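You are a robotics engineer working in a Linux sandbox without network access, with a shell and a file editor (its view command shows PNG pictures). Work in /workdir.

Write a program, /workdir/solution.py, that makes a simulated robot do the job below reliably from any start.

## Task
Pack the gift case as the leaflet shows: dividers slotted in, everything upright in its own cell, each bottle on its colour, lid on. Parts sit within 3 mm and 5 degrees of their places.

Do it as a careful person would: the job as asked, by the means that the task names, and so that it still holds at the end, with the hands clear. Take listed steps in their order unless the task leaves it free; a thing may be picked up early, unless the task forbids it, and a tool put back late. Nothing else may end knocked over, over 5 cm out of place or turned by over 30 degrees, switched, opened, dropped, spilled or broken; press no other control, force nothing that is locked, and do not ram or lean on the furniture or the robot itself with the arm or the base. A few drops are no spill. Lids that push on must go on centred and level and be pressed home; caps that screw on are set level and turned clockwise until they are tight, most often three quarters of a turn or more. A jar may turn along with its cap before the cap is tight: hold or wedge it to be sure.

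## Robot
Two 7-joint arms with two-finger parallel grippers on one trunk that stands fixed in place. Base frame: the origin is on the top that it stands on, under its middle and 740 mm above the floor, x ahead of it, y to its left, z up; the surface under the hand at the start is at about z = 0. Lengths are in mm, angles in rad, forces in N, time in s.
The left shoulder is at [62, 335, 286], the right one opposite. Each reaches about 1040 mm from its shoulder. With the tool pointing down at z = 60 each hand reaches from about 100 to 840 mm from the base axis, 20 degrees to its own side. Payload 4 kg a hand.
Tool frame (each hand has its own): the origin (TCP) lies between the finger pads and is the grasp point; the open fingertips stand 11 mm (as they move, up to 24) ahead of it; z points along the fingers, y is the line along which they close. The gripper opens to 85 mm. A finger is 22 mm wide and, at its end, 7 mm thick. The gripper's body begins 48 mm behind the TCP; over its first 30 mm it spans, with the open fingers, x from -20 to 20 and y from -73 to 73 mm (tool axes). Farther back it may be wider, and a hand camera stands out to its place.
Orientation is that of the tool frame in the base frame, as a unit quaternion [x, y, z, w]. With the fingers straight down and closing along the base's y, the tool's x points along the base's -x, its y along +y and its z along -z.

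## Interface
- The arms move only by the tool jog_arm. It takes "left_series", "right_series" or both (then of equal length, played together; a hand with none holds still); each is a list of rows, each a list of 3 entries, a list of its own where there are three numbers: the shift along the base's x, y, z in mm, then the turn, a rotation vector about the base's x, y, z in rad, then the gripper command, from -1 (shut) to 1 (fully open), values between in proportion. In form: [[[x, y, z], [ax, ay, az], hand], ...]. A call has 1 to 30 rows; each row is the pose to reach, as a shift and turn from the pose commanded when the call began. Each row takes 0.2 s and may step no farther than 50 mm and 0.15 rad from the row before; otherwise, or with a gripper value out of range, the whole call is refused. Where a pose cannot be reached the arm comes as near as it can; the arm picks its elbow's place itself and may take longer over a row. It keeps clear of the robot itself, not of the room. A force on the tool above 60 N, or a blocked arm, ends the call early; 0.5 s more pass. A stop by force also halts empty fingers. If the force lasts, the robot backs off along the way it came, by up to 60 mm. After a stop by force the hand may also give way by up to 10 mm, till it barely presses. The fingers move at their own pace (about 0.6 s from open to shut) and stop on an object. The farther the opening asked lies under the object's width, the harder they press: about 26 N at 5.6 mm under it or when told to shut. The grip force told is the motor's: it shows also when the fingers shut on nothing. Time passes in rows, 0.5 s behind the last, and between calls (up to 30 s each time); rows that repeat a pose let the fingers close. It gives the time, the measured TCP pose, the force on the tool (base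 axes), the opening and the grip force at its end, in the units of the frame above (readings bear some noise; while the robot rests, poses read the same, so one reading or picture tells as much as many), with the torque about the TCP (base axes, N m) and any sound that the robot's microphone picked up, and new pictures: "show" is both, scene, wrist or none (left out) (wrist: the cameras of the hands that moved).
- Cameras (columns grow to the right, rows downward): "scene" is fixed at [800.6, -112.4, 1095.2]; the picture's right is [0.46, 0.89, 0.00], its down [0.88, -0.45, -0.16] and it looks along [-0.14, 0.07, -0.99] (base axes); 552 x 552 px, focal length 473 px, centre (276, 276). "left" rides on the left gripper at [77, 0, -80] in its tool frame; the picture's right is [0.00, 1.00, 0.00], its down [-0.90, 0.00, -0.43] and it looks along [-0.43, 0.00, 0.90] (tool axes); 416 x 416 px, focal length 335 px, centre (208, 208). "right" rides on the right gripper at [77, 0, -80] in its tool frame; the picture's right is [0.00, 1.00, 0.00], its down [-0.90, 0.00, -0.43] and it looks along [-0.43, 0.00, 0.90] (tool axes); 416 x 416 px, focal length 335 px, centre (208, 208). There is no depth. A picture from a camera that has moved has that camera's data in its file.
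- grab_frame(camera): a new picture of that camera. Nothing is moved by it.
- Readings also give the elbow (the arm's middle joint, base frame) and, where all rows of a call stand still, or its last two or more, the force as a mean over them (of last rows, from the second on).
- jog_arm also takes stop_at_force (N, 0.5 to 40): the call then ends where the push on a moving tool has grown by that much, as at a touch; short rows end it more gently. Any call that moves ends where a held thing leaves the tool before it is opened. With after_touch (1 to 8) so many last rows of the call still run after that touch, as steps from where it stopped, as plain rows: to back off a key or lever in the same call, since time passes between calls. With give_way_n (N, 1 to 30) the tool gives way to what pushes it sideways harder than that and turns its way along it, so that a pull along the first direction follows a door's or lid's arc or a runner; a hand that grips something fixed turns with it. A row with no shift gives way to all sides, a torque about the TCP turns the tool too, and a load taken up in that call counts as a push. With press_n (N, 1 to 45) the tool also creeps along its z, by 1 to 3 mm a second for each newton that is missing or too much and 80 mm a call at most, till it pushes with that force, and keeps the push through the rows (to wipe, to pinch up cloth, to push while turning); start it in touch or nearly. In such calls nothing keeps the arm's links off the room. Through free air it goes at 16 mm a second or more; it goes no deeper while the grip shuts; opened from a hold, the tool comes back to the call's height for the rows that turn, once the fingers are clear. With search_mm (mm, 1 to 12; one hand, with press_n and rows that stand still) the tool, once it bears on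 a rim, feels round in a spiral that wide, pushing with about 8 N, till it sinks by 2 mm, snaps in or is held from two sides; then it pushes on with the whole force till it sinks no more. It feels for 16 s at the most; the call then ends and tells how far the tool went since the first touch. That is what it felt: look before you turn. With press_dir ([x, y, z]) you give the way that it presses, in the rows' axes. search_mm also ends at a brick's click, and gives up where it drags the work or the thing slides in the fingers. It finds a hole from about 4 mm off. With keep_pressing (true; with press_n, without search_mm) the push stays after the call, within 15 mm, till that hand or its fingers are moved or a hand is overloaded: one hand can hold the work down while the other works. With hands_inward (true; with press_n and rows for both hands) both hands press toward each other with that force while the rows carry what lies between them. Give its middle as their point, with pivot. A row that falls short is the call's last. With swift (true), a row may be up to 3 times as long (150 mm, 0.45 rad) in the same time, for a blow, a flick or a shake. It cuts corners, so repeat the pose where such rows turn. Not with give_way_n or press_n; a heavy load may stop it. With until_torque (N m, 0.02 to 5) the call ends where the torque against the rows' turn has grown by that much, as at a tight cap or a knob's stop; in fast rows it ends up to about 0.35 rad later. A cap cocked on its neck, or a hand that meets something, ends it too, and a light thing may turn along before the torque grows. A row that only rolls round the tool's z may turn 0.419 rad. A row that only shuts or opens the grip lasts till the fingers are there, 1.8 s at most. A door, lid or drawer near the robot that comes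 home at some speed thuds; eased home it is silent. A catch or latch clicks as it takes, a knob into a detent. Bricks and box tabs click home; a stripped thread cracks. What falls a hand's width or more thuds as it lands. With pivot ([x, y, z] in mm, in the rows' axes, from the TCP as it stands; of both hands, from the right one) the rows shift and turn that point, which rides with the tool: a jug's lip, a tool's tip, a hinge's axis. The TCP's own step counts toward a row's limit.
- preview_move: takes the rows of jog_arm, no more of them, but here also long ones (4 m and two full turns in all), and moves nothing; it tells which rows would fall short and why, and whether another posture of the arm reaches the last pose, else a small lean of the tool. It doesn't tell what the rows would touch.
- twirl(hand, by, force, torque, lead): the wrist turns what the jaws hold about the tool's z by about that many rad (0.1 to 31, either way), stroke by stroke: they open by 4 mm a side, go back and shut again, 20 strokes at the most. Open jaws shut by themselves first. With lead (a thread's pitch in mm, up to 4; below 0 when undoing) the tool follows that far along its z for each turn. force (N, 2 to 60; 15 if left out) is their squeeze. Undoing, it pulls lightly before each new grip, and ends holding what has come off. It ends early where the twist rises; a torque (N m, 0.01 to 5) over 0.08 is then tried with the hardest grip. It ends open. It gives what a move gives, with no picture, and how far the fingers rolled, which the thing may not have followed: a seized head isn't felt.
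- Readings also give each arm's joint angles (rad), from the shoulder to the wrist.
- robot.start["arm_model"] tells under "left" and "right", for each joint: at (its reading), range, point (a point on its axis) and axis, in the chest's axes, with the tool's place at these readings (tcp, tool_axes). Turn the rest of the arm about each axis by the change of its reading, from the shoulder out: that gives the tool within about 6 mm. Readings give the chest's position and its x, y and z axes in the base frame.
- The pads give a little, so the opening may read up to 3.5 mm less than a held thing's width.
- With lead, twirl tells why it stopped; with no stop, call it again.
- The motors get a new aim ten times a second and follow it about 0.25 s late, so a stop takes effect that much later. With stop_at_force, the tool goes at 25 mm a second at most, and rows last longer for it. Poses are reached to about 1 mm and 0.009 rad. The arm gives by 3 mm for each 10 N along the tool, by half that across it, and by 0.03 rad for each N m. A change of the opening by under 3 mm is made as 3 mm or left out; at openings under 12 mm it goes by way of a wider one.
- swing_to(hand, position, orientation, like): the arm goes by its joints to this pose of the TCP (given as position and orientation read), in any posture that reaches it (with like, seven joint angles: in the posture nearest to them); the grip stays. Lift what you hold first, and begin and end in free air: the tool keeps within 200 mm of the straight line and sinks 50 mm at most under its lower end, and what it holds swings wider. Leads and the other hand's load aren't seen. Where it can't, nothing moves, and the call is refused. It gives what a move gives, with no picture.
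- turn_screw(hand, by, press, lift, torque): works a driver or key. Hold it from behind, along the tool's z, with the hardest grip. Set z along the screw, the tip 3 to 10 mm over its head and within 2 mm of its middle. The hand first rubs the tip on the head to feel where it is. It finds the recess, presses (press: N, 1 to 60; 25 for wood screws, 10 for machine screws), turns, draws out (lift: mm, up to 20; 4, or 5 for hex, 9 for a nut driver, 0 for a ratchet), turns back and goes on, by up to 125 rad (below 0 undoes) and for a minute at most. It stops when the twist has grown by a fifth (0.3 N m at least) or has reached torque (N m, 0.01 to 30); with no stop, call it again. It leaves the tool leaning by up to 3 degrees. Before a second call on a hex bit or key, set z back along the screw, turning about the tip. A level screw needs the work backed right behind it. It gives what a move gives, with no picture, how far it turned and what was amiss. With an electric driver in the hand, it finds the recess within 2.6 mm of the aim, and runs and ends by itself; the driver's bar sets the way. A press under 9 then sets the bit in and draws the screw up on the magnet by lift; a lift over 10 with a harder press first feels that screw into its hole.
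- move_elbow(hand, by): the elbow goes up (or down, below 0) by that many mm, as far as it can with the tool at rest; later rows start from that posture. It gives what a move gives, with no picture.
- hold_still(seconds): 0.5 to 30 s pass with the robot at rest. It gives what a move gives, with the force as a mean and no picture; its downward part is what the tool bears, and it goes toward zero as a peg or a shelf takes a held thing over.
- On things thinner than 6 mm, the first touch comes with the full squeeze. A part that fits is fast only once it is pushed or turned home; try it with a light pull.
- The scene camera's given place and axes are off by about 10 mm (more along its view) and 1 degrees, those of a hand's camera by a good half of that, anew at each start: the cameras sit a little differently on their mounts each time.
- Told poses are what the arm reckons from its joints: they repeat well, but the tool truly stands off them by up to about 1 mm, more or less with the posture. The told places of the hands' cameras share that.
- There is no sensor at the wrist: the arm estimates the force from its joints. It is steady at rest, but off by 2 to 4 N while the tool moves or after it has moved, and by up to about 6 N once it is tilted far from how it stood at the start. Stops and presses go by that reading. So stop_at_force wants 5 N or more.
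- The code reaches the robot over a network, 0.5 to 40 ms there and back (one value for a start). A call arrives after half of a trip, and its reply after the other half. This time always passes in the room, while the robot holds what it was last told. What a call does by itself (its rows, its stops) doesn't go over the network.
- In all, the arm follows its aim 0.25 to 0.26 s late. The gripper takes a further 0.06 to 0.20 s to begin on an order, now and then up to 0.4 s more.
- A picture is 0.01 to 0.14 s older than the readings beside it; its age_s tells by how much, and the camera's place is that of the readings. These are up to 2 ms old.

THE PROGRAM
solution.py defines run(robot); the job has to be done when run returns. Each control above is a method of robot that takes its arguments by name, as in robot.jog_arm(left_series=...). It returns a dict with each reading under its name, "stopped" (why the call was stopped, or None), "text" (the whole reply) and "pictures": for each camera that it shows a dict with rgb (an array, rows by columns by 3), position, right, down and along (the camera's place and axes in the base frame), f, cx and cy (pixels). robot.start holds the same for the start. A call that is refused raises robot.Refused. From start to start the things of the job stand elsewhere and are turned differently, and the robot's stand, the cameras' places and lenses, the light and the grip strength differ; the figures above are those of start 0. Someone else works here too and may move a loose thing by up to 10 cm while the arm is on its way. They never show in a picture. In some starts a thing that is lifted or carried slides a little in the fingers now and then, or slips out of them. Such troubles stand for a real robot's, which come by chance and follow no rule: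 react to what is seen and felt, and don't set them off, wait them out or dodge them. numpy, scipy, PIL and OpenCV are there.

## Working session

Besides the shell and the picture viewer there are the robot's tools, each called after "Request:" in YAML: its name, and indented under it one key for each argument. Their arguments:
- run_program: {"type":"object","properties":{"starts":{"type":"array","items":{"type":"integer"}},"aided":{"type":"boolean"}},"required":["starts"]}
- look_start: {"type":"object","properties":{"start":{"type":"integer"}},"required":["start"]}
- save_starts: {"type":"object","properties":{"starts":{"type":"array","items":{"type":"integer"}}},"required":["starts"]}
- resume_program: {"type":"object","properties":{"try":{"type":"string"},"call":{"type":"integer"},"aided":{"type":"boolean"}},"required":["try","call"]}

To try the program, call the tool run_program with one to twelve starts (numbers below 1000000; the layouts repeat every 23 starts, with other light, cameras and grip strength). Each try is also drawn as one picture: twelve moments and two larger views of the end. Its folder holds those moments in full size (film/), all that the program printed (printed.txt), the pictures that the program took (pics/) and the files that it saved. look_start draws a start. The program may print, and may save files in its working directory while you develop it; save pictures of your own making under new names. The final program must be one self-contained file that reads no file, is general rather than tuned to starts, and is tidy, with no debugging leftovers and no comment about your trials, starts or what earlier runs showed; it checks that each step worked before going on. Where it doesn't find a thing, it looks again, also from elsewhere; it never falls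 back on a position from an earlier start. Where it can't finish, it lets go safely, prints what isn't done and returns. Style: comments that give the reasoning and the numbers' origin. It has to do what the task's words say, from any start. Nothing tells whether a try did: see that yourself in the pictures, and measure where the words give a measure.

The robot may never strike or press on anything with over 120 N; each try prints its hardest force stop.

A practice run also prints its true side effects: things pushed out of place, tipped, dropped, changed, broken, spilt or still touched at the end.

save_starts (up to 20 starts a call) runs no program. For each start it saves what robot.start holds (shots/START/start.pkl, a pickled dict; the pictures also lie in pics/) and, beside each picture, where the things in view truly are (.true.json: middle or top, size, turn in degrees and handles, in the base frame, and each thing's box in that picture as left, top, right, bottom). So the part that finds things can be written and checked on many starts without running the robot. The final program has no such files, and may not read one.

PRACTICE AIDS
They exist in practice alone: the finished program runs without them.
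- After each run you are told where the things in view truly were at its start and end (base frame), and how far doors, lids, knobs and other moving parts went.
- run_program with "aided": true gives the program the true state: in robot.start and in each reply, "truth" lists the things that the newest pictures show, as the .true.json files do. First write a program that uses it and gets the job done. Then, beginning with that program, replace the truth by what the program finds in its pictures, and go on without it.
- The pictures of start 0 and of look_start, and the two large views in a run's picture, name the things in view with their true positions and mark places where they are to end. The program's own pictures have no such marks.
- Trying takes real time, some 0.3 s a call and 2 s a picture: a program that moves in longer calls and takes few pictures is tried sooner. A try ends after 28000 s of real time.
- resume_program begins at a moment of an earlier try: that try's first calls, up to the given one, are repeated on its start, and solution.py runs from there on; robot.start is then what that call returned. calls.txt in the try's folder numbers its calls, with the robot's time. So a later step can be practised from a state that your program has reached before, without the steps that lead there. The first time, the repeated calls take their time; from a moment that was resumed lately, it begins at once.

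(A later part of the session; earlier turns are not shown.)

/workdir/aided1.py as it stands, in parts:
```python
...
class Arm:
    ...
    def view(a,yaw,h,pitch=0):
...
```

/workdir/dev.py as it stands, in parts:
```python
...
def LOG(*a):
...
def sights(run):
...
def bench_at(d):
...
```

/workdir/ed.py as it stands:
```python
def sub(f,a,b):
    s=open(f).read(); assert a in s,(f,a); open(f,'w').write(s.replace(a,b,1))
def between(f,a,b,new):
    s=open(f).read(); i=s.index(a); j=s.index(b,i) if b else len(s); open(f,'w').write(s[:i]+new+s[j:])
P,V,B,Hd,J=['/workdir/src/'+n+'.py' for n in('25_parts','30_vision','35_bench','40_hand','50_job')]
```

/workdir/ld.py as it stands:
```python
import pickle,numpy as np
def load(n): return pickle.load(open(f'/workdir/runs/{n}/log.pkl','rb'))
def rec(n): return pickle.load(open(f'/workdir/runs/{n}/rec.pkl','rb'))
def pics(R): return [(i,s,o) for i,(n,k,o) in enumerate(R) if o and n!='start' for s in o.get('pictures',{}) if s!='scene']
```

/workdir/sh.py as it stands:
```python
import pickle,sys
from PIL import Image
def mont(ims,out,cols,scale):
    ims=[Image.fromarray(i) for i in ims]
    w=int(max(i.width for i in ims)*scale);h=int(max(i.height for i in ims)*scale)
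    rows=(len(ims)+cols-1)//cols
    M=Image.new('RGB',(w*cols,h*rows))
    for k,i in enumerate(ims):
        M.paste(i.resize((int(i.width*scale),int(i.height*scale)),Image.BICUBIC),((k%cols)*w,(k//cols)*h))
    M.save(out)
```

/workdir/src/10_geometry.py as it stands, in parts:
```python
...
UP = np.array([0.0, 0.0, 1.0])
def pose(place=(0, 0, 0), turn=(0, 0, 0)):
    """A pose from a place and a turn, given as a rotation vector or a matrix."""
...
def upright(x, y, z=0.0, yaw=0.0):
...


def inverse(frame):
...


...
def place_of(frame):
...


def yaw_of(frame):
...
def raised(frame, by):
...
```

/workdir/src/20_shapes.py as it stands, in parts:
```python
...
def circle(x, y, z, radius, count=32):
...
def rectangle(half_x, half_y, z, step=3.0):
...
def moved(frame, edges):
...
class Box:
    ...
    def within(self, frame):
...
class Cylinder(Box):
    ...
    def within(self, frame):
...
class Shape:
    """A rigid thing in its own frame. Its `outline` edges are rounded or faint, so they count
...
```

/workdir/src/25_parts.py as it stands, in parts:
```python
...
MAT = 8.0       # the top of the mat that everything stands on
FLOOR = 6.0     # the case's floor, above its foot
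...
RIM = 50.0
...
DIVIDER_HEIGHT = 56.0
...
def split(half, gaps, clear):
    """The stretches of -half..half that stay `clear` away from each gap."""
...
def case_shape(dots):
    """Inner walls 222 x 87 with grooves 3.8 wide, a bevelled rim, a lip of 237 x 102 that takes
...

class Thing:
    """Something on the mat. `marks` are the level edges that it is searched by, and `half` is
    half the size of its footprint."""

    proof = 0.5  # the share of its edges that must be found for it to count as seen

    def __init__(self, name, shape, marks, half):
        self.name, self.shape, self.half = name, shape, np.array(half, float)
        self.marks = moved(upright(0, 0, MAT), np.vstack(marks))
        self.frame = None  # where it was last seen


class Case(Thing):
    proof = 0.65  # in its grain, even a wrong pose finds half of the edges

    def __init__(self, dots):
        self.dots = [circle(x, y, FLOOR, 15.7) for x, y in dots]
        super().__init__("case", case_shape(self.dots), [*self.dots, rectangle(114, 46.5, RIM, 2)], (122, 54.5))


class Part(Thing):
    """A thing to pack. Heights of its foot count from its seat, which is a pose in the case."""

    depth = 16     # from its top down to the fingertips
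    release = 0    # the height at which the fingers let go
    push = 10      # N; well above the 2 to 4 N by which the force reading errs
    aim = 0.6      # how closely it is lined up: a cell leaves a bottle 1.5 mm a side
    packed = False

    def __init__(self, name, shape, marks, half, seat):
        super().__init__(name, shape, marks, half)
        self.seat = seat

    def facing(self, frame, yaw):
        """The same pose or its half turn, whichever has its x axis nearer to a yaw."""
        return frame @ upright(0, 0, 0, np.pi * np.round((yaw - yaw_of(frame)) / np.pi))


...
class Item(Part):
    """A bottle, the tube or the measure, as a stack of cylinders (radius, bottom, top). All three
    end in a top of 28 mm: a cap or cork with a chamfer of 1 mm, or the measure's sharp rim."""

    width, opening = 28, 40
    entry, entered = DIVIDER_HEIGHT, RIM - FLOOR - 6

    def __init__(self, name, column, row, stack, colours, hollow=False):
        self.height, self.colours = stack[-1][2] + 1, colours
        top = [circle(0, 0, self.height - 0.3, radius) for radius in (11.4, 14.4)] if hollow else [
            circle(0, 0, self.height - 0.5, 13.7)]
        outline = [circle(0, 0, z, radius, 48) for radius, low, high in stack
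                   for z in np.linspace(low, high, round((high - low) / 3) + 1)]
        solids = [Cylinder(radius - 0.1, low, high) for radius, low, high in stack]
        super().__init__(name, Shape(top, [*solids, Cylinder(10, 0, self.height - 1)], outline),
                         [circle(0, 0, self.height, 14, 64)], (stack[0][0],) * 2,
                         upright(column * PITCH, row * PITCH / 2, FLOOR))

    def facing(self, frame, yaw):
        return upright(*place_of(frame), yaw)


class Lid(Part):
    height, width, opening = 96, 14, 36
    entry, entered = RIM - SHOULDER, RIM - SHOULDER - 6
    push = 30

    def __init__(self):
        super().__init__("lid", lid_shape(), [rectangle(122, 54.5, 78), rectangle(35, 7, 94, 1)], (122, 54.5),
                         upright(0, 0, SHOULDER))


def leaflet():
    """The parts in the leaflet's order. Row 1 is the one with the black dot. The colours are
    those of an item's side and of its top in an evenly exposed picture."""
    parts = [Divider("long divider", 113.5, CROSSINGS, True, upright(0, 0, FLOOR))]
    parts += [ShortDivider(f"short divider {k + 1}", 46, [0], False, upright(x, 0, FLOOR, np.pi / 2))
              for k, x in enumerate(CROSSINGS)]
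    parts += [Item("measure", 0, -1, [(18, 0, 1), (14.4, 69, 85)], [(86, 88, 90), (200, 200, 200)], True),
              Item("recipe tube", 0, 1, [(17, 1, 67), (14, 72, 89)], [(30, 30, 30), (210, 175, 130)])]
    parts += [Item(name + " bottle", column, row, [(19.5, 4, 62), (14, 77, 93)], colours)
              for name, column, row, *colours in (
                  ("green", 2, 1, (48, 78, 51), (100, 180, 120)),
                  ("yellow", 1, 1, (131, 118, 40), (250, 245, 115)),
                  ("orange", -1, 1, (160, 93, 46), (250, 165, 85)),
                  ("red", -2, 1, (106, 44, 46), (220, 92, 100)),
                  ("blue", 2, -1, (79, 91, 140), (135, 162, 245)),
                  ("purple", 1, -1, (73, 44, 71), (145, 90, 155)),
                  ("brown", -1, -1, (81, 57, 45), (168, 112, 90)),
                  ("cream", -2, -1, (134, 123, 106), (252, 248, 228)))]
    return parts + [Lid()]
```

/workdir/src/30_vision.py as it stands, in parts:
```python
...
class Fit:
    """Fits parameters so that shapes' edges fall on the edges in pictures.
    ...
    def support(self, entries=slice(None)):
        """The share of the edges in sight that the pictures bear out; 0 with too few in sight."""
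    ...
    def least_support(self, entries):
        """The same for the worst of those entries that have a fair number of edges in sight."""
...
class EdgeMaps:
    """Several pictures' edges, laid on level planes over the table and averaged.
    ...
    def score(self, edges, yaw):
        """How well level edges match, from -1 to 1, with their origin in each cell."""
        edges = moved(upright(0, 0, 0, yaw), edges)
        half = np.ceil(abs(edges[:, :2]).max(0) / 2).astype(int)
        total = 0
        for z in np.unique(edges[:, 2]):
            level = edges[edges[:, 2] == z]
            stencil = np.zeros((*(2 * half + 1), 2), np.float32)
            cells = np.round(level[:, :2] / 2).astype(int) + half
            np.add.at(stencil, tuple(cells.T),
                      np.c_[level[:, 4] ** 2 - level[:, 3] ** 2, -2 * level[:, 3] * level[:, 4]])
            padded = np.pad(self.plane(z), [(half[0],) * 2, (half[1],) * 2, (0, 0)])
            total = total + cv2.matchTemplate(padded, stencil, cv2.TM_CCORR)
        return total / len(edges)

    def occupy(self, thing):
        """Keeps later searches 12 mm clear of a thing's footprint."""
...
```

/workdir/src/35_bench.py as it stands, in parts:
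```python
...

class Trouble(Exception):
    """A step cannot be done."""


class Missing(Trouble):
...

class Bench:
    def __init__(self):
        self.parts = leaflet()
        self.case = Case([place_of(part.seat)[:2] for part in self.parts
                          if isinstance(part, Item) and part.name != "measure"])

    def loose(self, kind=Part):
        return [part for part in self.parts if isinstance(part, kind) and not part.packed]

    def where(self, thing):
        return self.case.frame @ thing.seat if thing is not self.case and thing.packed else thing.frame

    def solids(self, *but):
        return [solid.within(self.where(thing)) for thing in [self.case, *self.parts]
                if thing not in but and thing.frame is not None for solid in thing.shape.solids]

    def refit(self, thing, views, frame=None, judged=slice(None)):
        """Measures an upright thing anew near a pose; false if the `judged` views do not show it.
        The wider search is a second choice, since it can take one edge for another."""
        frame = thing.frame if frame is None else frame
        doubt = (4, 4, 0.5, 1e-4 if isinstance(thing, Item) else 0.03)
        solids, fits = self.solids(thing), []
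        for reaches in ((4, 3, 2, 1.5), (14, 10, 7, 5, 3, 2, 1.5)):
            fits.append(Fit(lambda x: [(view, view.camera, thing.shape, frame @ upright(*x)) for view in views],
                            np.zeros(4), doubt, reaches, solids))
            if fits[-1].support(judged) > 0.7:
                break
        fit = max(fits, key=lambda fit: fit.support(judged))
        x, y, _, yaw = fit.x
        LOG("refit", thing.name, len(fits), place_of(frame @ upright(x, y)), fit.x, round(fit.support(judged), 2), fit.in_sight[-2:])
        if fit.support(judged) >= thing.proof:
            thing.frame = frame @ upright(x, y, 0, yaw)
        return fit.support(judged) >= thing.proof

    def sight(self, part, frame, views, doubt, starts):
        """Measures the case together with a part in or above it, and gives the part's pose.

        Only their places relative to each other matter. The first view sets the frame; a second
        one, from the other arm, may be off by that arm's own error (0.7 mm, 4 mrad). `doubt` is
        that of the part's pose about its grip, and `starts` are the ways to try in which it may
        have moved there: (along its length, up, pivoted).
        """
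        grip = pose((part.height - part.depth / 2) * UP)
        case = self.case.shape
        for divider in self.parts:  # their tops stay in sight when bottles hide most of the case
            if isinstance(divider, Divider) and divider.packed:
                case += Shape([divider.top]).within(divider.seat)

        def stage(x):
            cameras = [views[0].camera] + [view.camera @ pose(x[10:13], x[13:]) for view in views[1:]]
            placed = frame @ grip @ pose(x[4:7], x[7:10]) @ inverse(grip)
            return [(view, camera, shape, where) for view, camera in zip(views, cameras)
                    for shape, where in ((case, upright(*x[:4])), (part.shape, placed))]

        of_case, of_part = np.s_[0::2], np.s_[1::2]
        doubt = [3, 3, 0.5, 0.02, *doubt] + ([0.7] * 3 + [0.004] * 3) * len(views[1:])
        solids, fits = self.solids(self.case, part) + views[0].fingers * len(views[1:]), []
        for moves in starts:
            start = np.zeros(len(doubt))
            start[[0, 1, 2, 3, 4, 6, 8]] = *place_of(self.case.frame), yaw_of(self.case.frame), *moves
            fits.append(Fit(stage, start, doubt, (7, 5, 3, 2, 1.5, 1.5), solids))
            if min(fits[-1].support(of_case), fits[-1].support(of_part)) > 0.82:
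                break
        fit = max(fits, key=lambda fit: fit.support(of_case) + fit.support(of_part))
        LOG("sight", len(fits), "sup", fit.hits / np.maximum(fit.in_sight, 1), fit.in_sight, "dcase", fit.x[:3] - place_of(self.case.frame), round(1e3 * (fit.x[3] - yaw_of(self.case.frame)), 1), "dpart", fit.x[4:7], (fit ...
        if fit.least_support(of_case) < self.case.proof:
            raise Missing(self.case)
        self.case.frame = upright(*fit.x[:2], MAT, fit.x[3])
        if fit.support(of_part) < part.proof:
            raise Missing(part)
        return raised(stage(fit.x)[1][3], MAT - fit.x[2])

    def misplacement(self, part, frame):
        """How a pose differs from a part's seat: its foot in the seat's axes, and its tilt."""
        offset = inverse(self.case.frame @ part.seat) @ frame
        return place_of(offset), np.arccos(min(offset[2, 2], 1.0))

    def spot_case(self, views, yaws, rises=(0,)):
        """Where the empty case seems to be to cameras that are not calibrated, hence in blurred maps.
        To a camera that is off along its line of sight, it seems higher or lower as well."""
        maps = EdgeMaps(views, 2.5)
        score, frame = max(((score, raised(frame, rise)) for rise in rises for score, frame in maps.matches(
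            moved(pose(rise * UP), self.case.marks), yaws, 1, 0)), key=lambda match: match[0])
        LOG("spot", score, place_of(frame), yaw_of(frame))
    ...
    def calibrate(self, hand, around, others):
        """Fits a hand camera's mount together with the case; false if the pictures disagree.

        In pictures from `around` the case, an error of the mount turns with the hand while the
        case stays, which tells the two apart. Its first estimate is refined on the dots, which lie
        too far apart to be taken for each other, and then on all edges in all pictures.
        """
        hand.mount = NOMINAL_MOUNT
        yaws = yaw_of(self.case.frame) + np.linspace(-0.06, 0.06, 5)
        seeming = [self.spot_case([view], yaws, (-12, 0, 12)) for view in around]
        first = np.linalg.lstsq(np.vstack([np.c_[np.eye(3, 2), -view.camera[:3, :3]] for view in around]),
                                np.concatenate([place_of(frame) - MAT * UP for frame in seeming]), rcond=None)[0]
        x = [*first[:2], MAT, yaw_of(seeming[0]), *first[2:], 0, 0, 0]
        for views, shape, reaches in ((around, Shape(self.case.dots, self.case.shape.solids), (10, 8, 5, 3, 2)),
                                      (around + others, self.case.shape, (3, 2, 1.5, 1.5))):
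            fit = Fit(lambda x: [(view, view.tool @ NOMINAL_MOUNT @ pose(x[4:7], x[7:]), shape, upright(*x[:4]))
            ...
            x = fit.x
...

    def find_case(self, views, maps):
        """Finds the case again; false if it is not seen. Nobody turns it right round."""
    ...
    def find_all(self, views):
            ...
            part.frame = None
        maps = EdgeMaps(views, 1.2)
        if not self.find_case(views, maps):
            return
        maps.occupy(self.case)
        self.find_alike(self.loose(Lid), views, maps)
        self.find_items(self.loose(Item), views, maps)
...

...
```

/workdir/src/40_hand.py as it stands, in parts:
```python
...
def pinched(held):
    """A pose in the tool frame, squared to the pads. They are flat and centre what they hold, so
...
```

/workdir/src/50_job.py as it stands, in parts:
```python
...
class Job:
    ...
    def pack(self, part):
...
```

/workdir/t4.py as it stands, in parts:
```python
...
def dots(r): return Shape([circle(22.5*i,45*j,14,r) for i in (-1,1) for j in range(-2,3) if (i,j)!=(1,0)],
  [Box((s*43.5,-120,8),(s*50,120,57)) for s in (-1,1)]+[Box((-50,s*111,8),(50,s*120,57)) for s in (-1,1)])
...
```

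```bash
cd /workdir && awk '/=== pack orange/,/=== pack red/' runs/014_start26/log.txt | grep -v settle | cut -c1-190 | sed -n 14,62p
```

```text
  #385 jog r 766.8 8 [385.3, 96.7, 107.8] F [0.0, -1.6, -0.8] w 40.0 {'stop_at_force': 6} 
  #386 jog r 768.3 3 [385.4, 96.6, 109.1] F [-0.3, 0.1, -0.2] w 27.7  
  #387 jog r 770.5 8 [385.5, 97.0, 225.7] F [-0.6, 0.8, -2.5] w 27.7  
  #388 jog r 772.2 6 [502.5, -25.8, 225.7] F [0.2, -0.3, -1.6] w 27.7  
  #389 jog r 772.9 1 [502.7, -25.6, 226.2] F [0.7, 0.4, -2.1] w 27.7 {'show': 'wrist'} 
sight 1 sup [0.84 0.94] [213  98] dcase [-1.34 -0.33  0.22] -1.3 dpart [-1.51 -0.32  1.49] [  6. -11.   0.]
   foot [ -0.78  -1.58 111.88] tilt 21 held [ -0.24   0.65 100.32]
  #390 jog r 774.3 3 [501.3, -26.1, 225.3] F [-0.7, 0.1, -1.6] w 27.7  
  #391 jog r 775.5 3 [501.3, -27.7, 225.8] F [0.1, 0.2, -1.2] w 27.7  
  #392 jog r 778.7 13 [500.9, -26.2, 175.7] F [-1.5, 1.0, -1.2] w 27.7 {'stop_at_force': 6} 
  #393 jog r 779.8 3 [500.8, -27.5, 176.2] F [-1.0, -0.2, -3.1] w 27.7  
  #394 jog r 780.5 1 [500.9, -27.4, 176.2] F [-0.9, -0.2, -3.1] w 27.7 {'show': 'wrist'} 
sight 1 sup [0.93 0.91] [175  98] dcase [-0.06  0.13  0.21] 2.6 dpart [-0.16 -0.04  0.14] [0. 1. 0.]
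   foot [-0.05 -0.1  61.83] tilt 6 held [ -0.09   0.64 100.4 ]
  #395 jog r 786.1 24 [501.2, -27.2, 152.0] F [0.7, -0.2, -1.4] w 27.7 {'stop_at_force': 6} 
  #396 jog r 786.8 1 [501.3, -27.1, 152.3] F [0.6, -0.3, -1.4] w 27.7 {'show': 'wrist'} 
sight 1 sup [0.94 0.93] [173  82] dcase [ 0.09 -0.2  -0.02] -0.1 dpart [-0.14  0.17  0.26] [ 0. 19. -0.]
   foot [ 1.45 -1.72 37.93] tilt 23 held [  1.54   0.85 100.43]
   BLOCKED
  #397 jog r 789.1 8 [501.0, -27.4, 180.3] F [0.0, -1.0, -2.3] w 27.7  
  #398 jog r 789.8 1 [501.0, -27.5, 180.0] F [0.1, -0.9, -2.4] w 27.7 {'show': 'wrist'} 
sight 1 sup [0.92 0.89] [175  98] dcase [-0.02 -0.02  0.33] 0.2 dpart [ 0.1  -0.14 -0.04] [  1. -19.   0.]
   foot [-0.01 -0.17 65.54] tilt 5 held [ -0.12   0.73 100.49]
  #399 jog r 790.8 1 [500.5, -26.6, 176.8] F [-0.8, -1.1, -2.9] w 27.7 {'stop_at_force': 6} 
  #400 jog r 791.9 3 [501.0, -27.1, 176.9] F [-0.4, -1.4, -1.6] w 27.7  
  #401 jog r 792.6 1 [500.9, -27.1, 176.9] F [-0.6, -1.4, -1.6] w 27.7 {'show': 'wrist'} 
sight 1 sup [0.94 0.88] [174  98] dcase [-0.01  0.21  0.3 ] -0.2 dpart [-0.1  -0.06  0.51] [-1. -1.  0.]
   foot [ 0.24 -0.1  62.65] tilt 4 held [ -0.06   0.69 100.27]
  #402 jog r 798.3 25 [501.0, -27.4, 151.9] F [-0.5, -0.3, -1.7] w 27.7 {'stop_at_force': 6} 
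  #403 jog r 799.1 1 [501.0, -27.4, 151.9] F [-0.4, -0.4, -1.6] w 27.7 {'show': 'wrist'} 
sight 1 sup [0.91 0.92] [173  85] dcase [-0.09 -0.06 -0.16] 0.7 dpart [ 0.14  0.18 -0.15] [-1. 19.  0.]
   foot [ 0.96 -1.42 37.68] tilt 22 held [  1.42   0.83 100.28]
   BLOCKED
  #404 jog r 801.4 8 [501.4, -27.4, 180.3] F [-1.7, 0.0, -2.8] w 27.7  
  #405 jog r 802.1 1 [501.5, -27.4, 180.3] F [-1.7, 0.0, -2.8] w 27.7 {'show': 'wrist'} 
sight 1 sup [0.94 0.92] [171  98] dcase [0.23 0.11 0.24] -0.8 dpart [-0.19 -0.1   0.25] [  0. -18.   0.]
   foot [-0.1  -0.58 66.08] tilt 5 held [ -0.04   0.68 100.25]
  #406 jog r 803.2 2 [500.6, -26.7, 175.9] F [0.1, -0.2, -2.1] w 27.7 {'stop_at_force': 6} 
  #407 jog r 804.4 3 [500.7, -26.9, 176.1] F [-0.5, -0.5, -1.7] w 27.7  
  #408 jog r 805.5 3 [500.6, -27.2, 176.1] F [-0.2, 0.5, -2.2] w 27.7  
  #409 jog r 806.6 3 [500.9, -26.8, 176.4] F [-1.0, -0.2, -3.1] w 27.7  
  #410 jog r 807.4 1 [500.9, -26.9, 176.3] F [-1.0, -0.3, -3.1] w 27.7 {'show': 'wrist'} 
sight 1 sup [0.94 0.9 ] [181  98] dcase [-0.29 -0.01  0.22] 1.4 dpart [ 0.28  0.11 -0.22] [-3.  2. -0.]
   foot [ 0.41 -0.11 61.73] tilt 7 held [ -0.06   0.46 100.59]
  #411 jog r 812.9 24 [500.6, -27.6, 152.2] F [-0.9, 0.3, -1.3] w 27.7 {'stop_at_force': 6} 
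  #412 jog r 813.6 1 [500.7, -27.5, 152.5] F [-0.9, 0.4, -1.3] w 27.7 {'show': 'wrist'} 
sight 1 sup [0.93 0.9 ] [176  86] dcase [ 0.02 -0.23 -0.16] -2.2 dpart [-0.22  0.13  0.45] [ 1. 16. -0.]
   foot [ 0.86 -1.15 38.26] tilt 21 held [  1.39   0.67 100.29]
  #413 jog r 818.3 20 [501.1, -27.2, 115.1] F [-1.9, -0.8, 1.0] w 27.7 {'stop_at_force': 10} 
```

```bash
cd /workdir && for r in 26 31; do awk '/=== pack lid/,0' runs/014_start$r/log.txt | grep -v settle | cut -c1-170 | tail -19; done
```

```text
   foot [ 0.12  0.08 27.68] tilt 3 held [  0.14  -0.49 105.02]
  #623 jog r 1209.4 12 [525.7, 21.1, 157.0] F [-0.4, -0.4, -0.9] w 14.0 {'stop_at_force': 6} 
  #624 jog r 1210.2 1 [525.7, 21.1, 157.3] F [-0.5, -0.3, -0.8] w 14.0 {'show': 'wrist'} 
  #625 jog l 1210.9 1 [615.8, 123.8, 301.1] F [1.1, -0.6, -1.8] w 85.1 {'show': 'wrist'} 
sight 1 sup [0.   1.   1.   0.96] [  0  66  68 356] dcase [-0.31 -0.12 -0.01] -0.3 dpart [0.11 0.04 0.26] [-0.  0. -0.]
   foot [ 0.24  0.08 16.25] tilt 3 held [  0.04  -0.49 105.05]
  #626 jog r 1213.5 9 [525.5, 21.2, 140.8] F [-0.5, -0.8, -1.2] w 14.0 {'stop_at_force': 30} 
   down [ 0.34  0.28 -0.25]
  #627 jog r 1214.9 3 [525.5, 21.2, 140.9] F [-0.3, -0.8, -0.1] w 36.4  
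  #628 jog r 1216.2 4 [526.1, 21.2, 190.9] F [0.6, -1.8, -2.7] w 36.4  
  #629 jog r 1216.9 1 [526.2, 21.2, 190.4] F [0.5, -1.7, -2.7] w 36.4 {'show': 'wrist'} 
  #630 jog l 1217.7 1 [615.8, 123.8, 301.1] F [1.1, -0.6, -1.8] w 85.1 {'show': 'wrist'} 
sight 1 sup [0.   1.   1.   0.98] [  0 107  66 337] dcase [-0.12 -0.09  0.  ] -0.1 dpart [ 0.18  0.13 -1.32] [ 3. -1.  4.]
   seated [ 0.33  0.23 -1.32] tilt 3
  #631 jog l 1223.0 22 [495.5, 345.1, 328.9] F [-0.4, -0.3, -2.4] w 85.1  
  #632 jog l 1225.9 12 [449.9, 429.7, 339.4] F [0.7, -0.6, 0.4] w 85.1  
  #633 jog r 1227.1 3 [525.5, 21.0, 230.5] F [0.4, -0.8, -2.5] w 36.4  
  #634 jog r 1232.0 22 [474.5, -281.1, 304.0] F [-0.4, 0.6, -0.8] w 36.4  
  #635 jog r 1235.3 14 [449.8, -430.0, 339.4] F [-0.2, 0.5, -1.0] w 36.4  
   foot [ 0.38  0.45 28.19] tilt 1 held [ -0.48  -0.31 104.5 ]
  #606 jog r 1180.8 13 [525.2, 19.6, 155.9] F [0.0, 0.9, 0.7] w 13.9 {'stop_at_force': 6} 
  #607 jog r 1181.5 1 [525.3, 19.7, 156.2] F [0.0, 0.9, 0.8] w 13.9 {'show': 'wrist'} 
  #608 jog l 1182.3 1 [619.4, 117.3, 289.4] F [0.2, -0.5, -1.1] w 85.3 {'show': 'wrist'} 
sight 1 sup [0.   1.   1.   0.97] [  0  54  67 354] dcase [-0.25 -0.21 -0.07] 0.5 dpart [-0.01 -0.07  0.25] [-1.  0.  0.]
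   foot [ 0.28  0.16 15.72] tilt 1 held [ -0.36  -0.35 104.48]
  #609 jog r 1184.7 8 [525.5, 19.6, 140.6] F [-0.7, 1.5, 0.6] w 13.9 {'stop_at_force': 30} 
   down [ 0.18 -0.04  0.12]
  #610 jog r 1186.0 3 [525.7, 19.5, 140.6] F [-1.7, 2.1, 1.0] w 36.5  
  #611 jog r 1187.3 4 [524.9, 19.3, 191.0] F [-1.3, 0.1, 0.2] w 36.5  
  #612 jog r 1188.1 1 [525.0, 19.3, 190.5] F [-1.4, 0.1, 0.2] w 36.5 {'show': 'wrist'} 
  #613 jog l 1188.8 1 [619.4, 117.3, 289.5] F [0.3, -0.5, -1.2] w 85.3 {'show': 'wrist'} 
sight 1 sup [0.   1.   1.   0.99] [  0 105  65 338] dcase [ 0.14  0.34 -0.  ] -0.8 dpart [-0.18 -0.25 -0.81] [-1.  1. -2.]
   seated [-0.64 -0.22 -0.81] tilt 2
  #614 jog l 1194.0 22 [496.1, 343.3, 325.3] F [0.0, 0.7, -1.6] w 85.3  
  #615 jog l 1196.9 12 [449.2, 430.3, 340.3] F [-1.3, -1.2, -1.6] w 85.3  
  #616 jog r 1198.0 3 [525.6, 18.8, 230.5] F [-1.0, 0.5, 1.6] w 36.5  
  #617 jog r 1203.0 22 [474.2, -281.7, 303.6] F [-1.9, 1.3, 0.9] w 36.5  
  #618 jog r 1206.3 14 [450.2, -428.9, 339.4] F [-0.5, 1.9, 0.4] w 36.5  
```

```bash
cd /workdir && cp -r src /tmp/src_014 && python - <<'EOF'
from ed import *
between(P,'class Thing:','class Part(Thing)','''class Thing:
    """Something on the mat. `marks` are the level edges that it is searched by, and `half` is
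    half the size of its footprint."""

    proof = 0.5   # the share of its edges that must be found for it to count as seen
    frame = None  # where it was last seen


class Case(Thing):
    """The case with what is packed in it. Bottles hide its dots, but the dividers' tops stay in sight."""

    name, half = "case", np.array([122, 54.5])
    proof = 0.65  # in its grain, even a wrong pose finds half of the edges

    def __init__(self, parts):
        self.parts = parts
        self.dots = {part: circle(*place_of(part.seat), 15.7) for part in parts
                     if isinstance(part, Item) and part.name != "measure"}
        self.empty = case_shape(self.dots.values())

    @property
    def shape(self):
        return sum((Shape([part.top], part.shape.solids).within(part.seat) for part in self.parts if part.packed),
                   self.empty)

    @property
    def marks(self):
        return np.vstack([rectangle(114, 46.5, RIM, 2), *[dot for part, dot in self.dots.items() if not part.packed],
                          *[moved(part.seat, part.top) for part in self.parts if part.packed]])


''')
between(P,'class Part(Thing)','    def facing(self, frame, yaw):','''class Part(Thing):
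    """A thing to pack. Heights of its foot count from its seat, which is a pose in the case."""

    depth = 16     # from its top down to the fingertips
    release = 0    # the height that it is lowered to before the fingers let go
    push = 10      # N; well above the 2 to 4 N by which the force reading errs
    aim = 0.6      # how closely it is lined up: a cell leaves a bottle 1.5 mm a side
    swing = 0.04   # how far it is apt to pivot between the fingers
    top = np.zeros((0, 6))  # the edges that it adds to the case's
    packed = False

    def __init__(self, name, shape, marks, half, seat):
        self.name, self.shape, self.seat = name, shape, seat
        self.marks, self.half = np.vstack(marks), np.array(half, float)

''')
sub(P,'''    entry, entered = DIVIDER_HEIGHT, RIM - FLOOR - 6

    def __init__(self, name, column''','''    entry, entered = DIVIDER_HEIGHT, RIM - FLOOR - 6
    swing = 0.008  # it hangs plumb under the grip

    def __init__(self, name, column''')
sub(P,'for radius in (11.4, 14.4)]','for radius in (11.5, 14.5)]')
sub(P,'(14.4, 69, 85)','(14.5, 69, 85)')
sub(P,'[(17, 1, 67), (14, 72, 89)]','[(16.6, 1, 67), (14, 72, 89)]')
sub(P,'''    push = 30
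''','''    release, push = -10, 20  # it is pressed home; the arm gives by 6 mm under that force
''')

sub(V,'''        """How well level edges match, from -1 to 1, with their origin in each cell."""
        edges = moved(upright(0, 0, 0, yaw), edges)''','''        """How well a thing's level edges match, from -1 to 1, if it stands on the mat in each cell."""
        edges = moved(upright(0, 0, MAT, yaw), edges)''')

between(B,'class Bench:','    def misplacement','''class Bench:
    def __init__(self):
        self.parts = leaflet()
        self.case = Case(self.parts)

    def loose(self, kind=Part):
        return [part for part in self.parts if isinstance(part, kind) and not part.packed]

    def seat(self, part):
        return self.case.frame @ part.seat

    def solids(self, *but):
        return [solid.within(thing.frame) for thing in [self.case, *self.loose()]
                if thing not in but and thing.frame is not None for solid in thing.shape.solids]

    def refit(self, thing, views, frame=None, judged=slice(None)):
        """Measures an upright thing anew near a pose; false if the `judged` views do not show it.
        The wider search is a second choice, since it can take one edge for another."""
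        frame = thing.frame if frame is None else frame
        doubt = (4, 4, 0.5, 1e-4 if isinstance(thing, Item) else 0.03)
        shape, solids, fits = thing.shape, self.solids(thing), []
        for reaches in ((4, 3, 2, 1.5), (14, 10, 7, 5, 3, 2, 1.5)):
            fits.append(Fit(lambda x: [(view, view.camera, shape, frame @ upright(*x)) for view in views],
                            np.zeros(4), doubt, reaches, solids))
            if fits[-1].support(judged) > 0.7:
                break
        fit = max(fits, key=lambda fit: fit.support(judged))
        x, y, _, yaw = fit.x
        LOG("refit", thing.name, len(fits), place_of(frame @ upright(x, y)), fit.x, round(fit.support(judged), 2), fit.in_sight[-2:])
        if fit.support(judged) >= thing.proof:
            thing.frame = frame @ upright(x, y, 0, yaw)
        return fit.support(judged) >= thing.proof

    def check_seat(self, part, views):
        """Counts a part as packed if it is seen in its seat, and as lost if it is not seen near it."""
        part.packed, part.frame = False, None
        if self.refit(part, views, self.seat(part)):
            part.packed = np.linalg.norm(self.misplacement(part, part.frame)[0]) < TOLERANCE
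            LOG("   seated", self.misplacement(part, part.frame)[0], "tilt 0")

    def sight(self, part, frame, views, slides):
        """Measures the case together with a part in or above it, and gives the part's pose.

        Only their places relative to each other matter. The first view sets the frame; a second
        one, from the other arm, may be off by that arm's own error (0.7 mm, 4 mrad). Between pads
        or in grooves the part can only slide and pivot in its own plane; several starts are tried.
        """
        case, grip = self.case.shape, pose((part.height - part.depth / 2) * UP)

        def stage(x):
            cameras = [views[0].camera] + [view.camera @ pose(x[10:13], x[13:]) for view in views[1:]]
            placed = frame @ grip @ pose(x[4:7], x[7:10]) @ inverse(grip)
            return [(view, camera, shape, where) for view, camera in zip(views, cameras)
                    for shape, where in ((case, upright(*x[:4])), (part.shape, placed))]

        of_case, of_part = np.s_[0::2], np.s_[1::2]
        doubt = [3, 3, 0.5, 0.02, 1.2, 0.5, 4, 0.003, part.swing, 0.002] + ([0.7] * 3 + [0.004] * 3) * len(views[1:])
        starts = [(0, slide, pivot) for pivot in (0, 0.04, -0.04) for slide in slides] + [(-4, 0, 0), (4, 0, 0)]
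        solids, fits = self.solids(self.case, part) + views[0].fingers * len(views[1:]), []
        for along, slide, pivot in starts:
            start = np.zeros(len(doubt))
            start[[0, 1, 2, 3, 4, 6, 8]] = *place_of(self.case.frame), yaw_of(self.case.frame), along, slide, pivot
            fits.append(Fit(stage, start, doubt, (7, 5, 3, 2, 1.5, 1.5), solids))
            if min(fits[-1].support(of_case), fits[-1].support(of_part)) > 0.82:
                break
        # A later, less likely start has to do clearly better than the first.
        fit = max(fits, key=lambda fit: fit.support(of_case) + fit.support(of_part) + 0.03 * (fit is fits[0]))
        LOG("sight", len(fits), "sup", fit.hits / np.maximum(fit.in_sight, 1), fit.in_sight, "dcase", fit.x[:3] - place_of(self.case.frame), round(1e3 * (fit.x[3] - yaw_of(self.case.frame)), 1), "dpart", fit.x[4:7], (fit.x[7:10] * 1e3).round())
        if fit.least_support(of_case) < self.case.proof:
            raise Missing(self.case)
        self.case.frame = upright(*fit.x[:2], MAT, fit.x[3])
        if fit.support(of_part) < part.proof:
            raise Missing(part)
        return raised(stage(fit.x)[1][3], MAT - fit.x[2])

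''')
sub(B,'inverse(self.case.frame @ part.seat) @ frame','inverse(self.seat(part)) @ frame')
sub(B,'Shape(self.case.dots, self.case.shape.solids)','Shape(self.case.dots.values(), self.case.empty.solids)')
sub(B,'(around + others, self.case.shape, (3','(around + others, self.case.empty, (3')
sub(B,'''class Trouble(''','''TOLERANCE = 2.6  # the task's 3 mm, less what the measurement may err by


class Trouble(''')
sub(B,'''        maps = EdgeMaps(views, 1.2)
        if not self.find_case(views, maps):
            return
        maps.occupy(self.case)
''','''        maps = EdgeMaps(views, 1.2)
        if not self.find_case(views, maps):
            return
        maps.occupy(self.case)
''')
EOF
cat > t23.py <<'EOF'
import dev
from dev import *
np.set_printoptions(precision=1,suppress=True,linewidth=200)
last=[]
dev.LOG=lambda *a: last.append(a)
for run in sys.argv[1:]:
    S,V=sights(run); print(run); prev=None
    for i,d in enumerate(S):
        b,p=bench_at(d); views=[V[n] for n in d['views']]
        if prev!=(d['part'],'measure'): print(f"\n{p.name[:7]:7}{p.name[-1]}",end=' '); held=inverse(d['tool'])@d['frame']
        prev=(d['part'],d['caller'])
        old=b.misplacement(p,d['res']@np.eye(4)) if d['res'] is not None else None
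        try:
            if d['caller']=='measure':
                r=b.sight(p,d['tool']@pinched(held),views,(0,-4,-8)); held=inverse(d['tool'])@r
                f,t=b.misplacement(p,r); print(f"{f}{t*1e3:.0f} ({np.min(last[-1][3][0::2][last[-1][4][0::2]>0]):.2f},{np.min(last[-1][3][1::2]):.2f})",end=' ')
            elif isinstance(p,Item):
                b.check_seat(p,views); print('| seat',p.packed,last[-1][1],last[-2][-2:],end='')
            else:
                r=b.sight(p,d['frame'],views,(0,5,11,17)); f,t=b.misplacement(p,r); print(f"| seat {f}{t*1e3:.0f}",last[-1][3].round(2)*100,end='')
        except Missing as e: print('MISSING',e.thing.name,last[-1][3:5],end=' ')
    print()
EOF
time python t23.py 014_start26 014_start29 014_start31 014_start41 | cut -c1-260
```

```text
014_start26

long dir [  0.4   0.2 110. ]2 (0.88,0.91) [ 0.4 -0.2 50.4]3 (0.99,0.91) [ 0.1  0.2 49.7]3 (1.00,0.93) [-0.   0.4 38. ]3 (0.97,0.86) | seat [ 1.  -0.2  0.5]2 [ 92. 100.  99.  78.]
short d1 [  0.   -0.1 109.7]1 (0.95,0.80) [ 0.2 -0.1 61.7]7 (0.92,0.78) [-0.1  0.3 39.2]4 (0.94,0.80) | seat [-0.2  0.4 -0.4]2 [ 95. 100.  98.  93.]
short d2 [ -0.2  -0.6 109.3]1 (0.96,0.82) [ 0.2 -0.3 62.3]2 (0.94,0.80) [ 0.2 -0.5 38. ]4 (0.95,0.70) | seat [-0.1  0.  -0.7]10 [ 98. 100.  95.  93.]
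short d3 [ -0.3   0.3 109.8]1 (0.88,0.77) [-0.1 -0.6 62.7]7 (0.89,0.77) [ 0.2  0.1 62.4]6 (0.88,0.78) [-0.2 -0.  38.5]3 (0.87,0.70) | seat [ 1.5 -0.1 -0.8]14 [96. 96. 86. 92.]
short d4 [ -0.    0.3 109.9]5 (0.80,0.76) [ 0.1 -0.2 62.2]9 (0.82,0.81) [-0.3 -0.3 38. ]8 (0.81,0.66) | seat [ 0.4  0.2 -0.3]0 [ 93. 100.  78.  93.]
measuree [ -0.4   0.2 110.2]7 (0.87,0.70) [ 0.6  0.1 62.4]6 (0.85,0.69) [ 0.8  0.4 36.5]8 (0.82,0.68) | seat True [0.4 0.3 0. ] (np.float64(0.83), array([133]))
recipe e [ -0.5   0.3 110. ]2 (0.90,0.75) [-0.9  1.  64.7]26 (0.85,0.75) [-1.8  1.5 41.6]24 (0.83,0.74) | seat True [-1.  2.  0.] (np.float64(0.5), array([143]))
recipe e [  1.2  -1.3 110.1]7 (0.87,0.83) [-0.3  0.5 64.5]33 (0.84,0.83) [-0.4  0.6 41.7]33 (0.77,0.77) | seat True [-0.2  1.3  0. ] (np.float64(0.65), array([147]))
green be [ -0.9   0.1 110.6]3 (0.84,0.77) [-0.7 -0.  64.6]17 (0.80,0.85) [-1.3  0.8 38. ]19 (0.75,0.76) | seat True [0.1 0.1 0. ] (np.float64(0.71), array([118]))
green be [ -0.8   0.3 110.7]2 (0.85,0.84) [-1.2  0.5 62.9]11 (0.78,0.84) [-0.4  0.2 62. ]10 (0.78,0.85) [-0.4  0.5 38.3]15 (0.73,0.81) | seat True [ 0.  -0.1  0. ] (np.float64(0.76), array([120]))
yellow e [ -2.    1.5 110.2]44 (0.86,0.73) [-0.6 -0.6 61.4]9 (0.84,0.66) [-0.3 -0.4 61.8]8 (0.83,0.76) [-1.3  0.8 62.5]14 (0.85,0.76) [-1.2  0.7 37.7]14 (0.80,0.81) | seat True [-0.6  0.5  0. ] (np.float64(0.85), array([104]))
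orange e [ -0.9  -1.1 111. ]15 (0.92,0.84) [-0.2  0.1 61.1]13 (0.94,0.83) [ 0.2 -0.  37.2]13 (0.94,0.78) [-0.1  0.1 65.1]11 (0.94,0.84) [ 0.1  0.2 62.4]12 (0.95,0.83) [ 1.5 -1.6 37.2]35 (0.94,0.84) [-0.2 -0.3 66.2]13 (0.95,0.87) [ 0.3  0.1 62.2]14 (0.95,0.84) 
red bote [ -0.9   1.1 110. ]7 (0.86,0.95) [-0.6 -0.2 61.8]6 (0.91,0.97) [-0.5 -0.  37.8]4 (0.79,0.84) | seat True [ 0.3 -0.3  0. ] (np.float64(0.72), array([115]))
blue boe [ -0.5  -1.9 110.2]4 (0.83,0.69) [-1.  -0.5 64.8]24 (0.82,0.84) [ 0.2 -0.9 64.2]22 (0.79,0.85) [-1.5 -1.8 38.2]17 (0.77,0.82) | seat True [0.2 0.  0. ] (np.float64(0.9), array([107]))
purple e [ -0.4  -0.9 110.4]3 (0.87,0.78) [-0.7 -0.5 63.1]9 (0.86,0.79) [-1.3 -1.2 39.2]3 (0.79,0.73) | seat True [0.5 0.2 0. ] (np.float64(0.83), array([107]))
brown be [  0.2   0.7 111.5]8 (0.86,0.88) [-0.8 -1.  62.8]7 (0.80,0.94) [-0.2 -0.1 62.4]7 (0.82,0.94) [-0.7 -0.5 39.1]11 (0.76,0.82) | seat True [ 0.6 -0.6  0. ] (np.float64(0.72), array([106]))
brown be [  0.1  -0.9 109.7]5 (0.89,0.93) [-0.4 -1.1 60.8]5 (0.90,0.92) [-0.2 -1.4 37.9]7 (0.93,0.89) | seat True [-0.3 -0.6  0. ] (np.float64(0.87), array([99]))
cream be [ -0.8  -0.1 111.1]6 (0.76,0.77) [-0.2  0.  63.9]31 (0.83,0.82) [ 0.3  0.6 63.7]27 (0.75,0.83) [-0.6 -0.7 38.1]9 (0.74,0.77) [ -0.4  -1.3 110.6]11 (0.79,0.75) [-0.6 -0.9 62.8]12 (0.84,0.81) [-0.5 -1.2 38.5]12 (0.81,0.80) | seat True [ 0.4 -0.   0. ] (
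cream be [ -0.5  -0.5 110.9]7 (0.92,0.91) [-1.  -0.6 61.3]7 (0.94,0.83) [-0.7 -0.4 37.8]7 (0.94,0.80) | seat True [-0.9 -0.6  0. ] (np.float64(0.93), array([101]))
lid    d [-2.2  0.5 89. ]6 (0.90,0.97) [ 0.1  0.  27.7]4 (1.00,0.98) [ 0.3  0.1 16.3]4 (1.00,0.96) | seat [ 0.3  0.2 -1.3]1 [  0. 100. 100.  98.]
014_start29

long dir [  3.7  -0.2 110.3]5 (0.91,0.75) [-0.1  0.1 50.1]5 (0.97,0.76) [-0.2  0.2 38. ]7 (0.95,0.77) | seat [ 0.1  0.1 -0.4]6 [ 90. 100.  96.  94.]
short d1 [  0.   -0.2 110.2]8 (0.94,0.90) [ 1.   0.5 61.4]12 (0.93,0.87) [ 0.9  0.4 65.5]16 (0.93,0.87) [ 1.   0.9 61.4]17 (0.94,0.85) [ 1.4  0.7 65.3]15 (0.94,0.86) [ 0.7  0.9 62.1]16 (0.92,0.86) [ 1.   0.7 66.1]16 (0.94,0.87) [ 1.3  1.5 61.4]18 (0.93,0.86) [
014_start31

long dir [  1.   -0.7 110.1]3 (0.95,0.94) [ 0.3  0.3 49.7]2 (0.95,0.96) [ 0.3  0.3 38.5]3 (0.96,0.94) | seat [ 0.2  0.6 -0.3]1 [93. 89. 98. 94.]
long dir | seat [ 0.2  0.6 -0.4]1 [94. 84. 99. 95.]
short d1 [  0.6   0.5 110.4]6 (0.89,0.87) [ 0.5 -0.2 61.8]5 (0.79,0.84) [-0.7  0.1 61.7]6 (0.76,0.82) [ 0.4  0.3 62.2]7 (0.74,0.87) [-0.  -0.1 38.3]11 (0.81,0.82) | seat [-0.5 -0.5 -0.4]3 [91. 93. 99. 93.]
short d2 [ -0.5   0.4 110.1]4 (0.91,0.86) [ 0.3  0.  62.2]1 (0.84,0.83) [ 0.1  0.  38.5]1 (0.83,0.87) | seat [ 0.2  0.2 -0.3]5 [97. 88. 99. 93.]
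short d3 [  0.3   0.9 110.1]6 (0.92,0.86) [-0.   0.3 62.9]5 (0.87,0.81) [ 0.2 -0.1 38.7]7 (0.86,0.83) | seat [-0.2 -0.  -0.2]2 [89. 93. 98. 95.]
short d4 [ -0.6   0.3 110.7]7 (0.93,0.88) [-0.4 -0.2 59.8]8 (0.97,0.86) [-0.3 -0.2 38. ]7 (0.93,0.76) | seat [ 0.2  0.1 -0.3]5 [91. 79. 99. 90.]
measuree [ -1.5   0.1 112.1]11 (0.93,0.80) [ 0.2  0.3 61.9]7 (0.88,0.78) [ 0.8  0.5 37.9]8 (0.91,0.71) | seat True [-0.   0.2  0. ] (np.float64(0.92), array([133]))
recipe e [ -0.5  -0.  111.7]9 (0.93,0.97) [-2.3  0.8 63.3]18 (0.91,0.84) [-1.1  1.1 63.1]18 (0.90,0.91) [-1.2  1.4 39.8]16 (0.88,0.92) | seat True [-1.5  1.7  0. ] (np.float64(0.79), array([112]))
green be [  0.2   0.6 110.8]3 (0.96,0.94) [-0.1  0.3 62. ]3 (0.96,0.97) [-0.3 -0.1 38.2]2 (0.96,0.96) | seat True [-0.5  0.1  0. ] (np.float64(0.84), array([103]))
yellow e [ -0.2  -0.1 111. ]2 (0.90,0.93) [-0.5  0.9 62.2]7 (0.82,0.88) [-0.4 -0.4 61.7]9 (0.85,0.84) [-0.2  0.1 38.5]11 (0.88,0.90) | seat True [ 0.8 -0.4  0. ] (np.float64(0.92), array([109]))
orange e [  1.5  -1.2 111.9]5 (0.90,0.90) [ 0.5  0.2 61.8]2 (0.88,0.88) [-0.2 -0.1 37.8]4 (0.90,0.92) | seat True [-0.6  0.7  0. ] (np.float64(0.92), array([118]))
red bote [ -0.4   0.3 110.7]7 (0.95,0.86) [-1.   0.1 63.3]11 (0.90,0.91) [-1.2  0.1 38.6]13 (0.88,0.79) | seat True [-1.   0.6  0. ] (np.float64(0.8), array([120]))
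red bote [  2.4  -1.6 111.9]8 (0.90,0.85) [ 0.3  0.5 61.5]4 (0.84,0.96) [ 0.8 -0.4 38.1]9 (0.80,0.92) | seat True [-0.1  0.3  0. ] (np.float64(0.93), array([110]))
blue boe [ -0.8   0.9 110.5]11 (0.94,0.98) [-0.4 -0.1 61.1]2 (0.92,0.96) [-0.9  0.3 38.7]8 (0.92,0.94) | seat True [-0.8  0.6  0. ] (np.float64(0.82), array([95]))
blue boe [  0.3   0.3 111.2]11 (0.92,0.98) [-0.1 -0.7 62.4]5 (0.91,0.95) [-0.9 -0.3 37.8]10 (0.94,0.93) | seat True [-1.  -0.1  0. ] (np.float64(0.87), array([105]))
purple e [  0.4   0.2 111.4]4 (0.90,0.98) [ 0.  -0.4 62.2]3 (0.85,0.94) [ 0.3 -0.1 37.4]4 (0.88,0.87) | seat True [ 0.3 -0.3  0. ] (np.float64(0.88), array([100]))
brown be [  0.5  -0.3 110.6]6 (0.92,0.97) [ 0.1 -0.4 62.2]5 (0.93,0.95) [ 0.7  0.7 38.2]5 (0.88,0.92) | seat True [0.3 0.3 0. ] (np.float64(0.92), array([105]))
cream be [ -0.8   0.3 111.6]3 (0.88,0.93) [ 0.3 -0.5 63.6]27 (0.85,0.88) [ 0.8  0.6 63.5]26 (0.82,0.90) [ 0.1  0.7 40. ]23 (0.86,0.90) | seat True [1.2 0.9 0. ] (np.float64(0.9), array([121]))
cream be [ -1.5  -0.8 111.3]8 (0.93,0.93) [-0.6 -0.9 62.7]9 (0.93,0.86) [-0.7 -1.1 39.1]8 (0.89,0.88) | seat True [0.2 0.3 0. ] (np.float64(0.97), array([117]))
lid    d [-0.3 -0.2 88.4]5 (0.98,0.98) [ 0.   1.3 28.1]10 (1.00,0.99) [ 0.4  0.4 28.2]2 (1.00,0.99) [ 0.3  0.1 15.7]2 (1.00,0.97) | seat [-0.6 -0.2 -0.8]1 [  0. 100. 100.  99.]
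014_start41

long dir [ -0.    0.5 109.2]1 (0.85,0.80) [-0.  -0.4 50.1]2 (0.96,0.76) [-0.1 -0.  38.1]5 (0.97,0.78) | seat [ 0.3  0.5 -0.8]6 [ 90. 100.  97.  90.]
short d1 [ -0.1   0.1 109.2]1 (0.88,0.72) [ 0.6  0.  61.8]3 (0.89,0.80) [ 0.1  0.1 62.2]5 (0.83,0.80) [ 0.3  0.3 38.2]3 (0.76,0.81) | seat [ 0.4 -0.3 -0.3]3 [ 90. 100.  95.  92.]
short d2 [ -0.3   0.6 106.6]4 (0.95,0.79) [-0.4  0.2 62.4]2 (0.89,0.82) [-0.1  0.  38. ]5 (0.88,0.75) | seat [-0.2  0.7 -0.6]3 [92. 74. 98. 95.]
short d3 [  0.2   0.4 110. ]5 (0.97,0.79) [-0.1 -0.3 62.2]5 (0.89,0.80) [ 0.  -0.1 38.1]4 (0.85,0.72) | seat [ 0.6 -0.3 -0.4]3 [ 93. 100.  97.  87.]
short d4 [  0.5  -0.6 110.3]1 (0.89,0.79) [-0.4 -0.  62.1]2 (0.85,0.78) [ 0.   0.1 61.7]2 (0.86,0.81) [-0.1 -0.4 38. ]2 (0.80,0.72) | seat [ 0.3  0.1 -0.2]5 [ 87. 100.  93.  89.]
measuree [ -0.1  -1.1 110.5]6 (0.91,0.82) [-0.3 -1.4 62. ]9 (0.86,0.83) [ 0.1 -0.4 61.5]9 (0.88,0.84) [ 0.1 -0.3 36.9]11 (0.85,0.82) | seat True [-0.8 -0.1  0. ] (np.float64(0.86), array([133]))
recipe e [ -0.1   1.4 109.2]5 (0.86,0.85) [-1.3  0.4 64.6]13 (0.85,0.79) [-1.3  1.1 42.8]23 (0.82,0.88) | seat True [-1.7  1.3  0. ] (np.float64(0.58), array([142]))
real	3m16.118s
user	3m16.005s
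sys	0m0.200s
```

```bash
cd /workdir && cat > t24.py <<'EOF'
import dev
from dev import *
np.set_printoptions(precision=2,suppress=True,linewidth=200)
last=[]
dev.LOG=lambda *a: last.append(a)
rng=np.random.default_rng(0)
wrong={};absent={}
for run in sys.argv[1:]:
    S,V=sights(run)
    for i,d in enumerate(S):
        views=[V[n] for n in d['views']]
        if d['caller']=='measure' and i%3==0:
            b,p=bench_at(d); a=rng.uniform(0,7); r=rng.uniform(10,60)
            b.case.frame=pose((r*np.cos(a),r*np.sin(a),0))@b.case.frame
            try: b.sight(p,d['frame'],views,(0,))
            except Missing: pass
            s,n=last[-1][3][0::2],last[-1][4][0::2]
            wrong.setdefault(type(p).__name__,[]).append(min([x for x,m in zip(s,n) if m>=60] or [s.max()]))
        if d['caller']=='make_sure' and 1<=d['part']<14:
            b,p=bench_at(d); p.packed=True
            for q in b.loose()[:-1][:3]:
                b.check_seat(q,views[:1]); q.packed=False;q.frame=None
                l=[l for l in last if l[0]=='refit'][-1]
                if l[-1][-1]>40: absent.setdefault(q.name.split()[-1] if isinstance(q,Item) else 'div',[]).append(l[-2])
for k,v in wrong.items(): print('wrong case',k,np.sort(v))
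for k,v in absent.items(): print('absent',k,np.sort(v))
EOF
time python t24.py 014_start26 014_start31 014_start41 | cut -c1-260
```

```text
wrong case Divider [0.15 0.2  0.26 0.29]
wrong case ShortDivider [0.2  0.2  0.21 0.21 0.22 0.22 0.24 0.29 0.3  0.31 0.34 0.35 0.36]
wrong case Item [0.15 0.17 0.19 0.2  0.2  0.21 0.21 0.22 0.22 0.23 0.23 0.24 0.24 0.25 0.26 0.26 0.26 0.26 0.26 0.26 0.27 0.27 0.27 0.28 0.29 0.29 0.29 0.3  0.3  0.31 0.31 0.31 0.31 0.36 0.39 0.43 0.49 0.53]
wrong case Lid [0.44 0.51 0.73]
absent div [0.2  0.21 0.22 0.23 0.25 0.26 0.26 0.27 0.31 0.34 0.35 0.36 0.37 0.37 0.37 0.52 0.56]
absent measure [0.18 0.22 0.22 0.28 0.32 0.33 0.36 0.36 0.4 ]
absent tube [0.24 0.24 0.27 0.31 0.32 0.35 0.4  0.44 0.51]
absent bottle [0.1  0.13 0.18 0.21 0.25 0.26 0.26 0.26 0.27 0.27 0.28 0.28 0.29 0.3  0.31 0.31 0.31 0.32 0.32 0.34 0.34 0.36 0.37 0.37 0.37 0.37 0.38 0.38 0.39 0.39 0.4  0.41 0.41 0.42 0.42 0.45 0.46 0.48 0.49]
real	1m43.546s
user	1m42.859s
sys	0m0.383s
```

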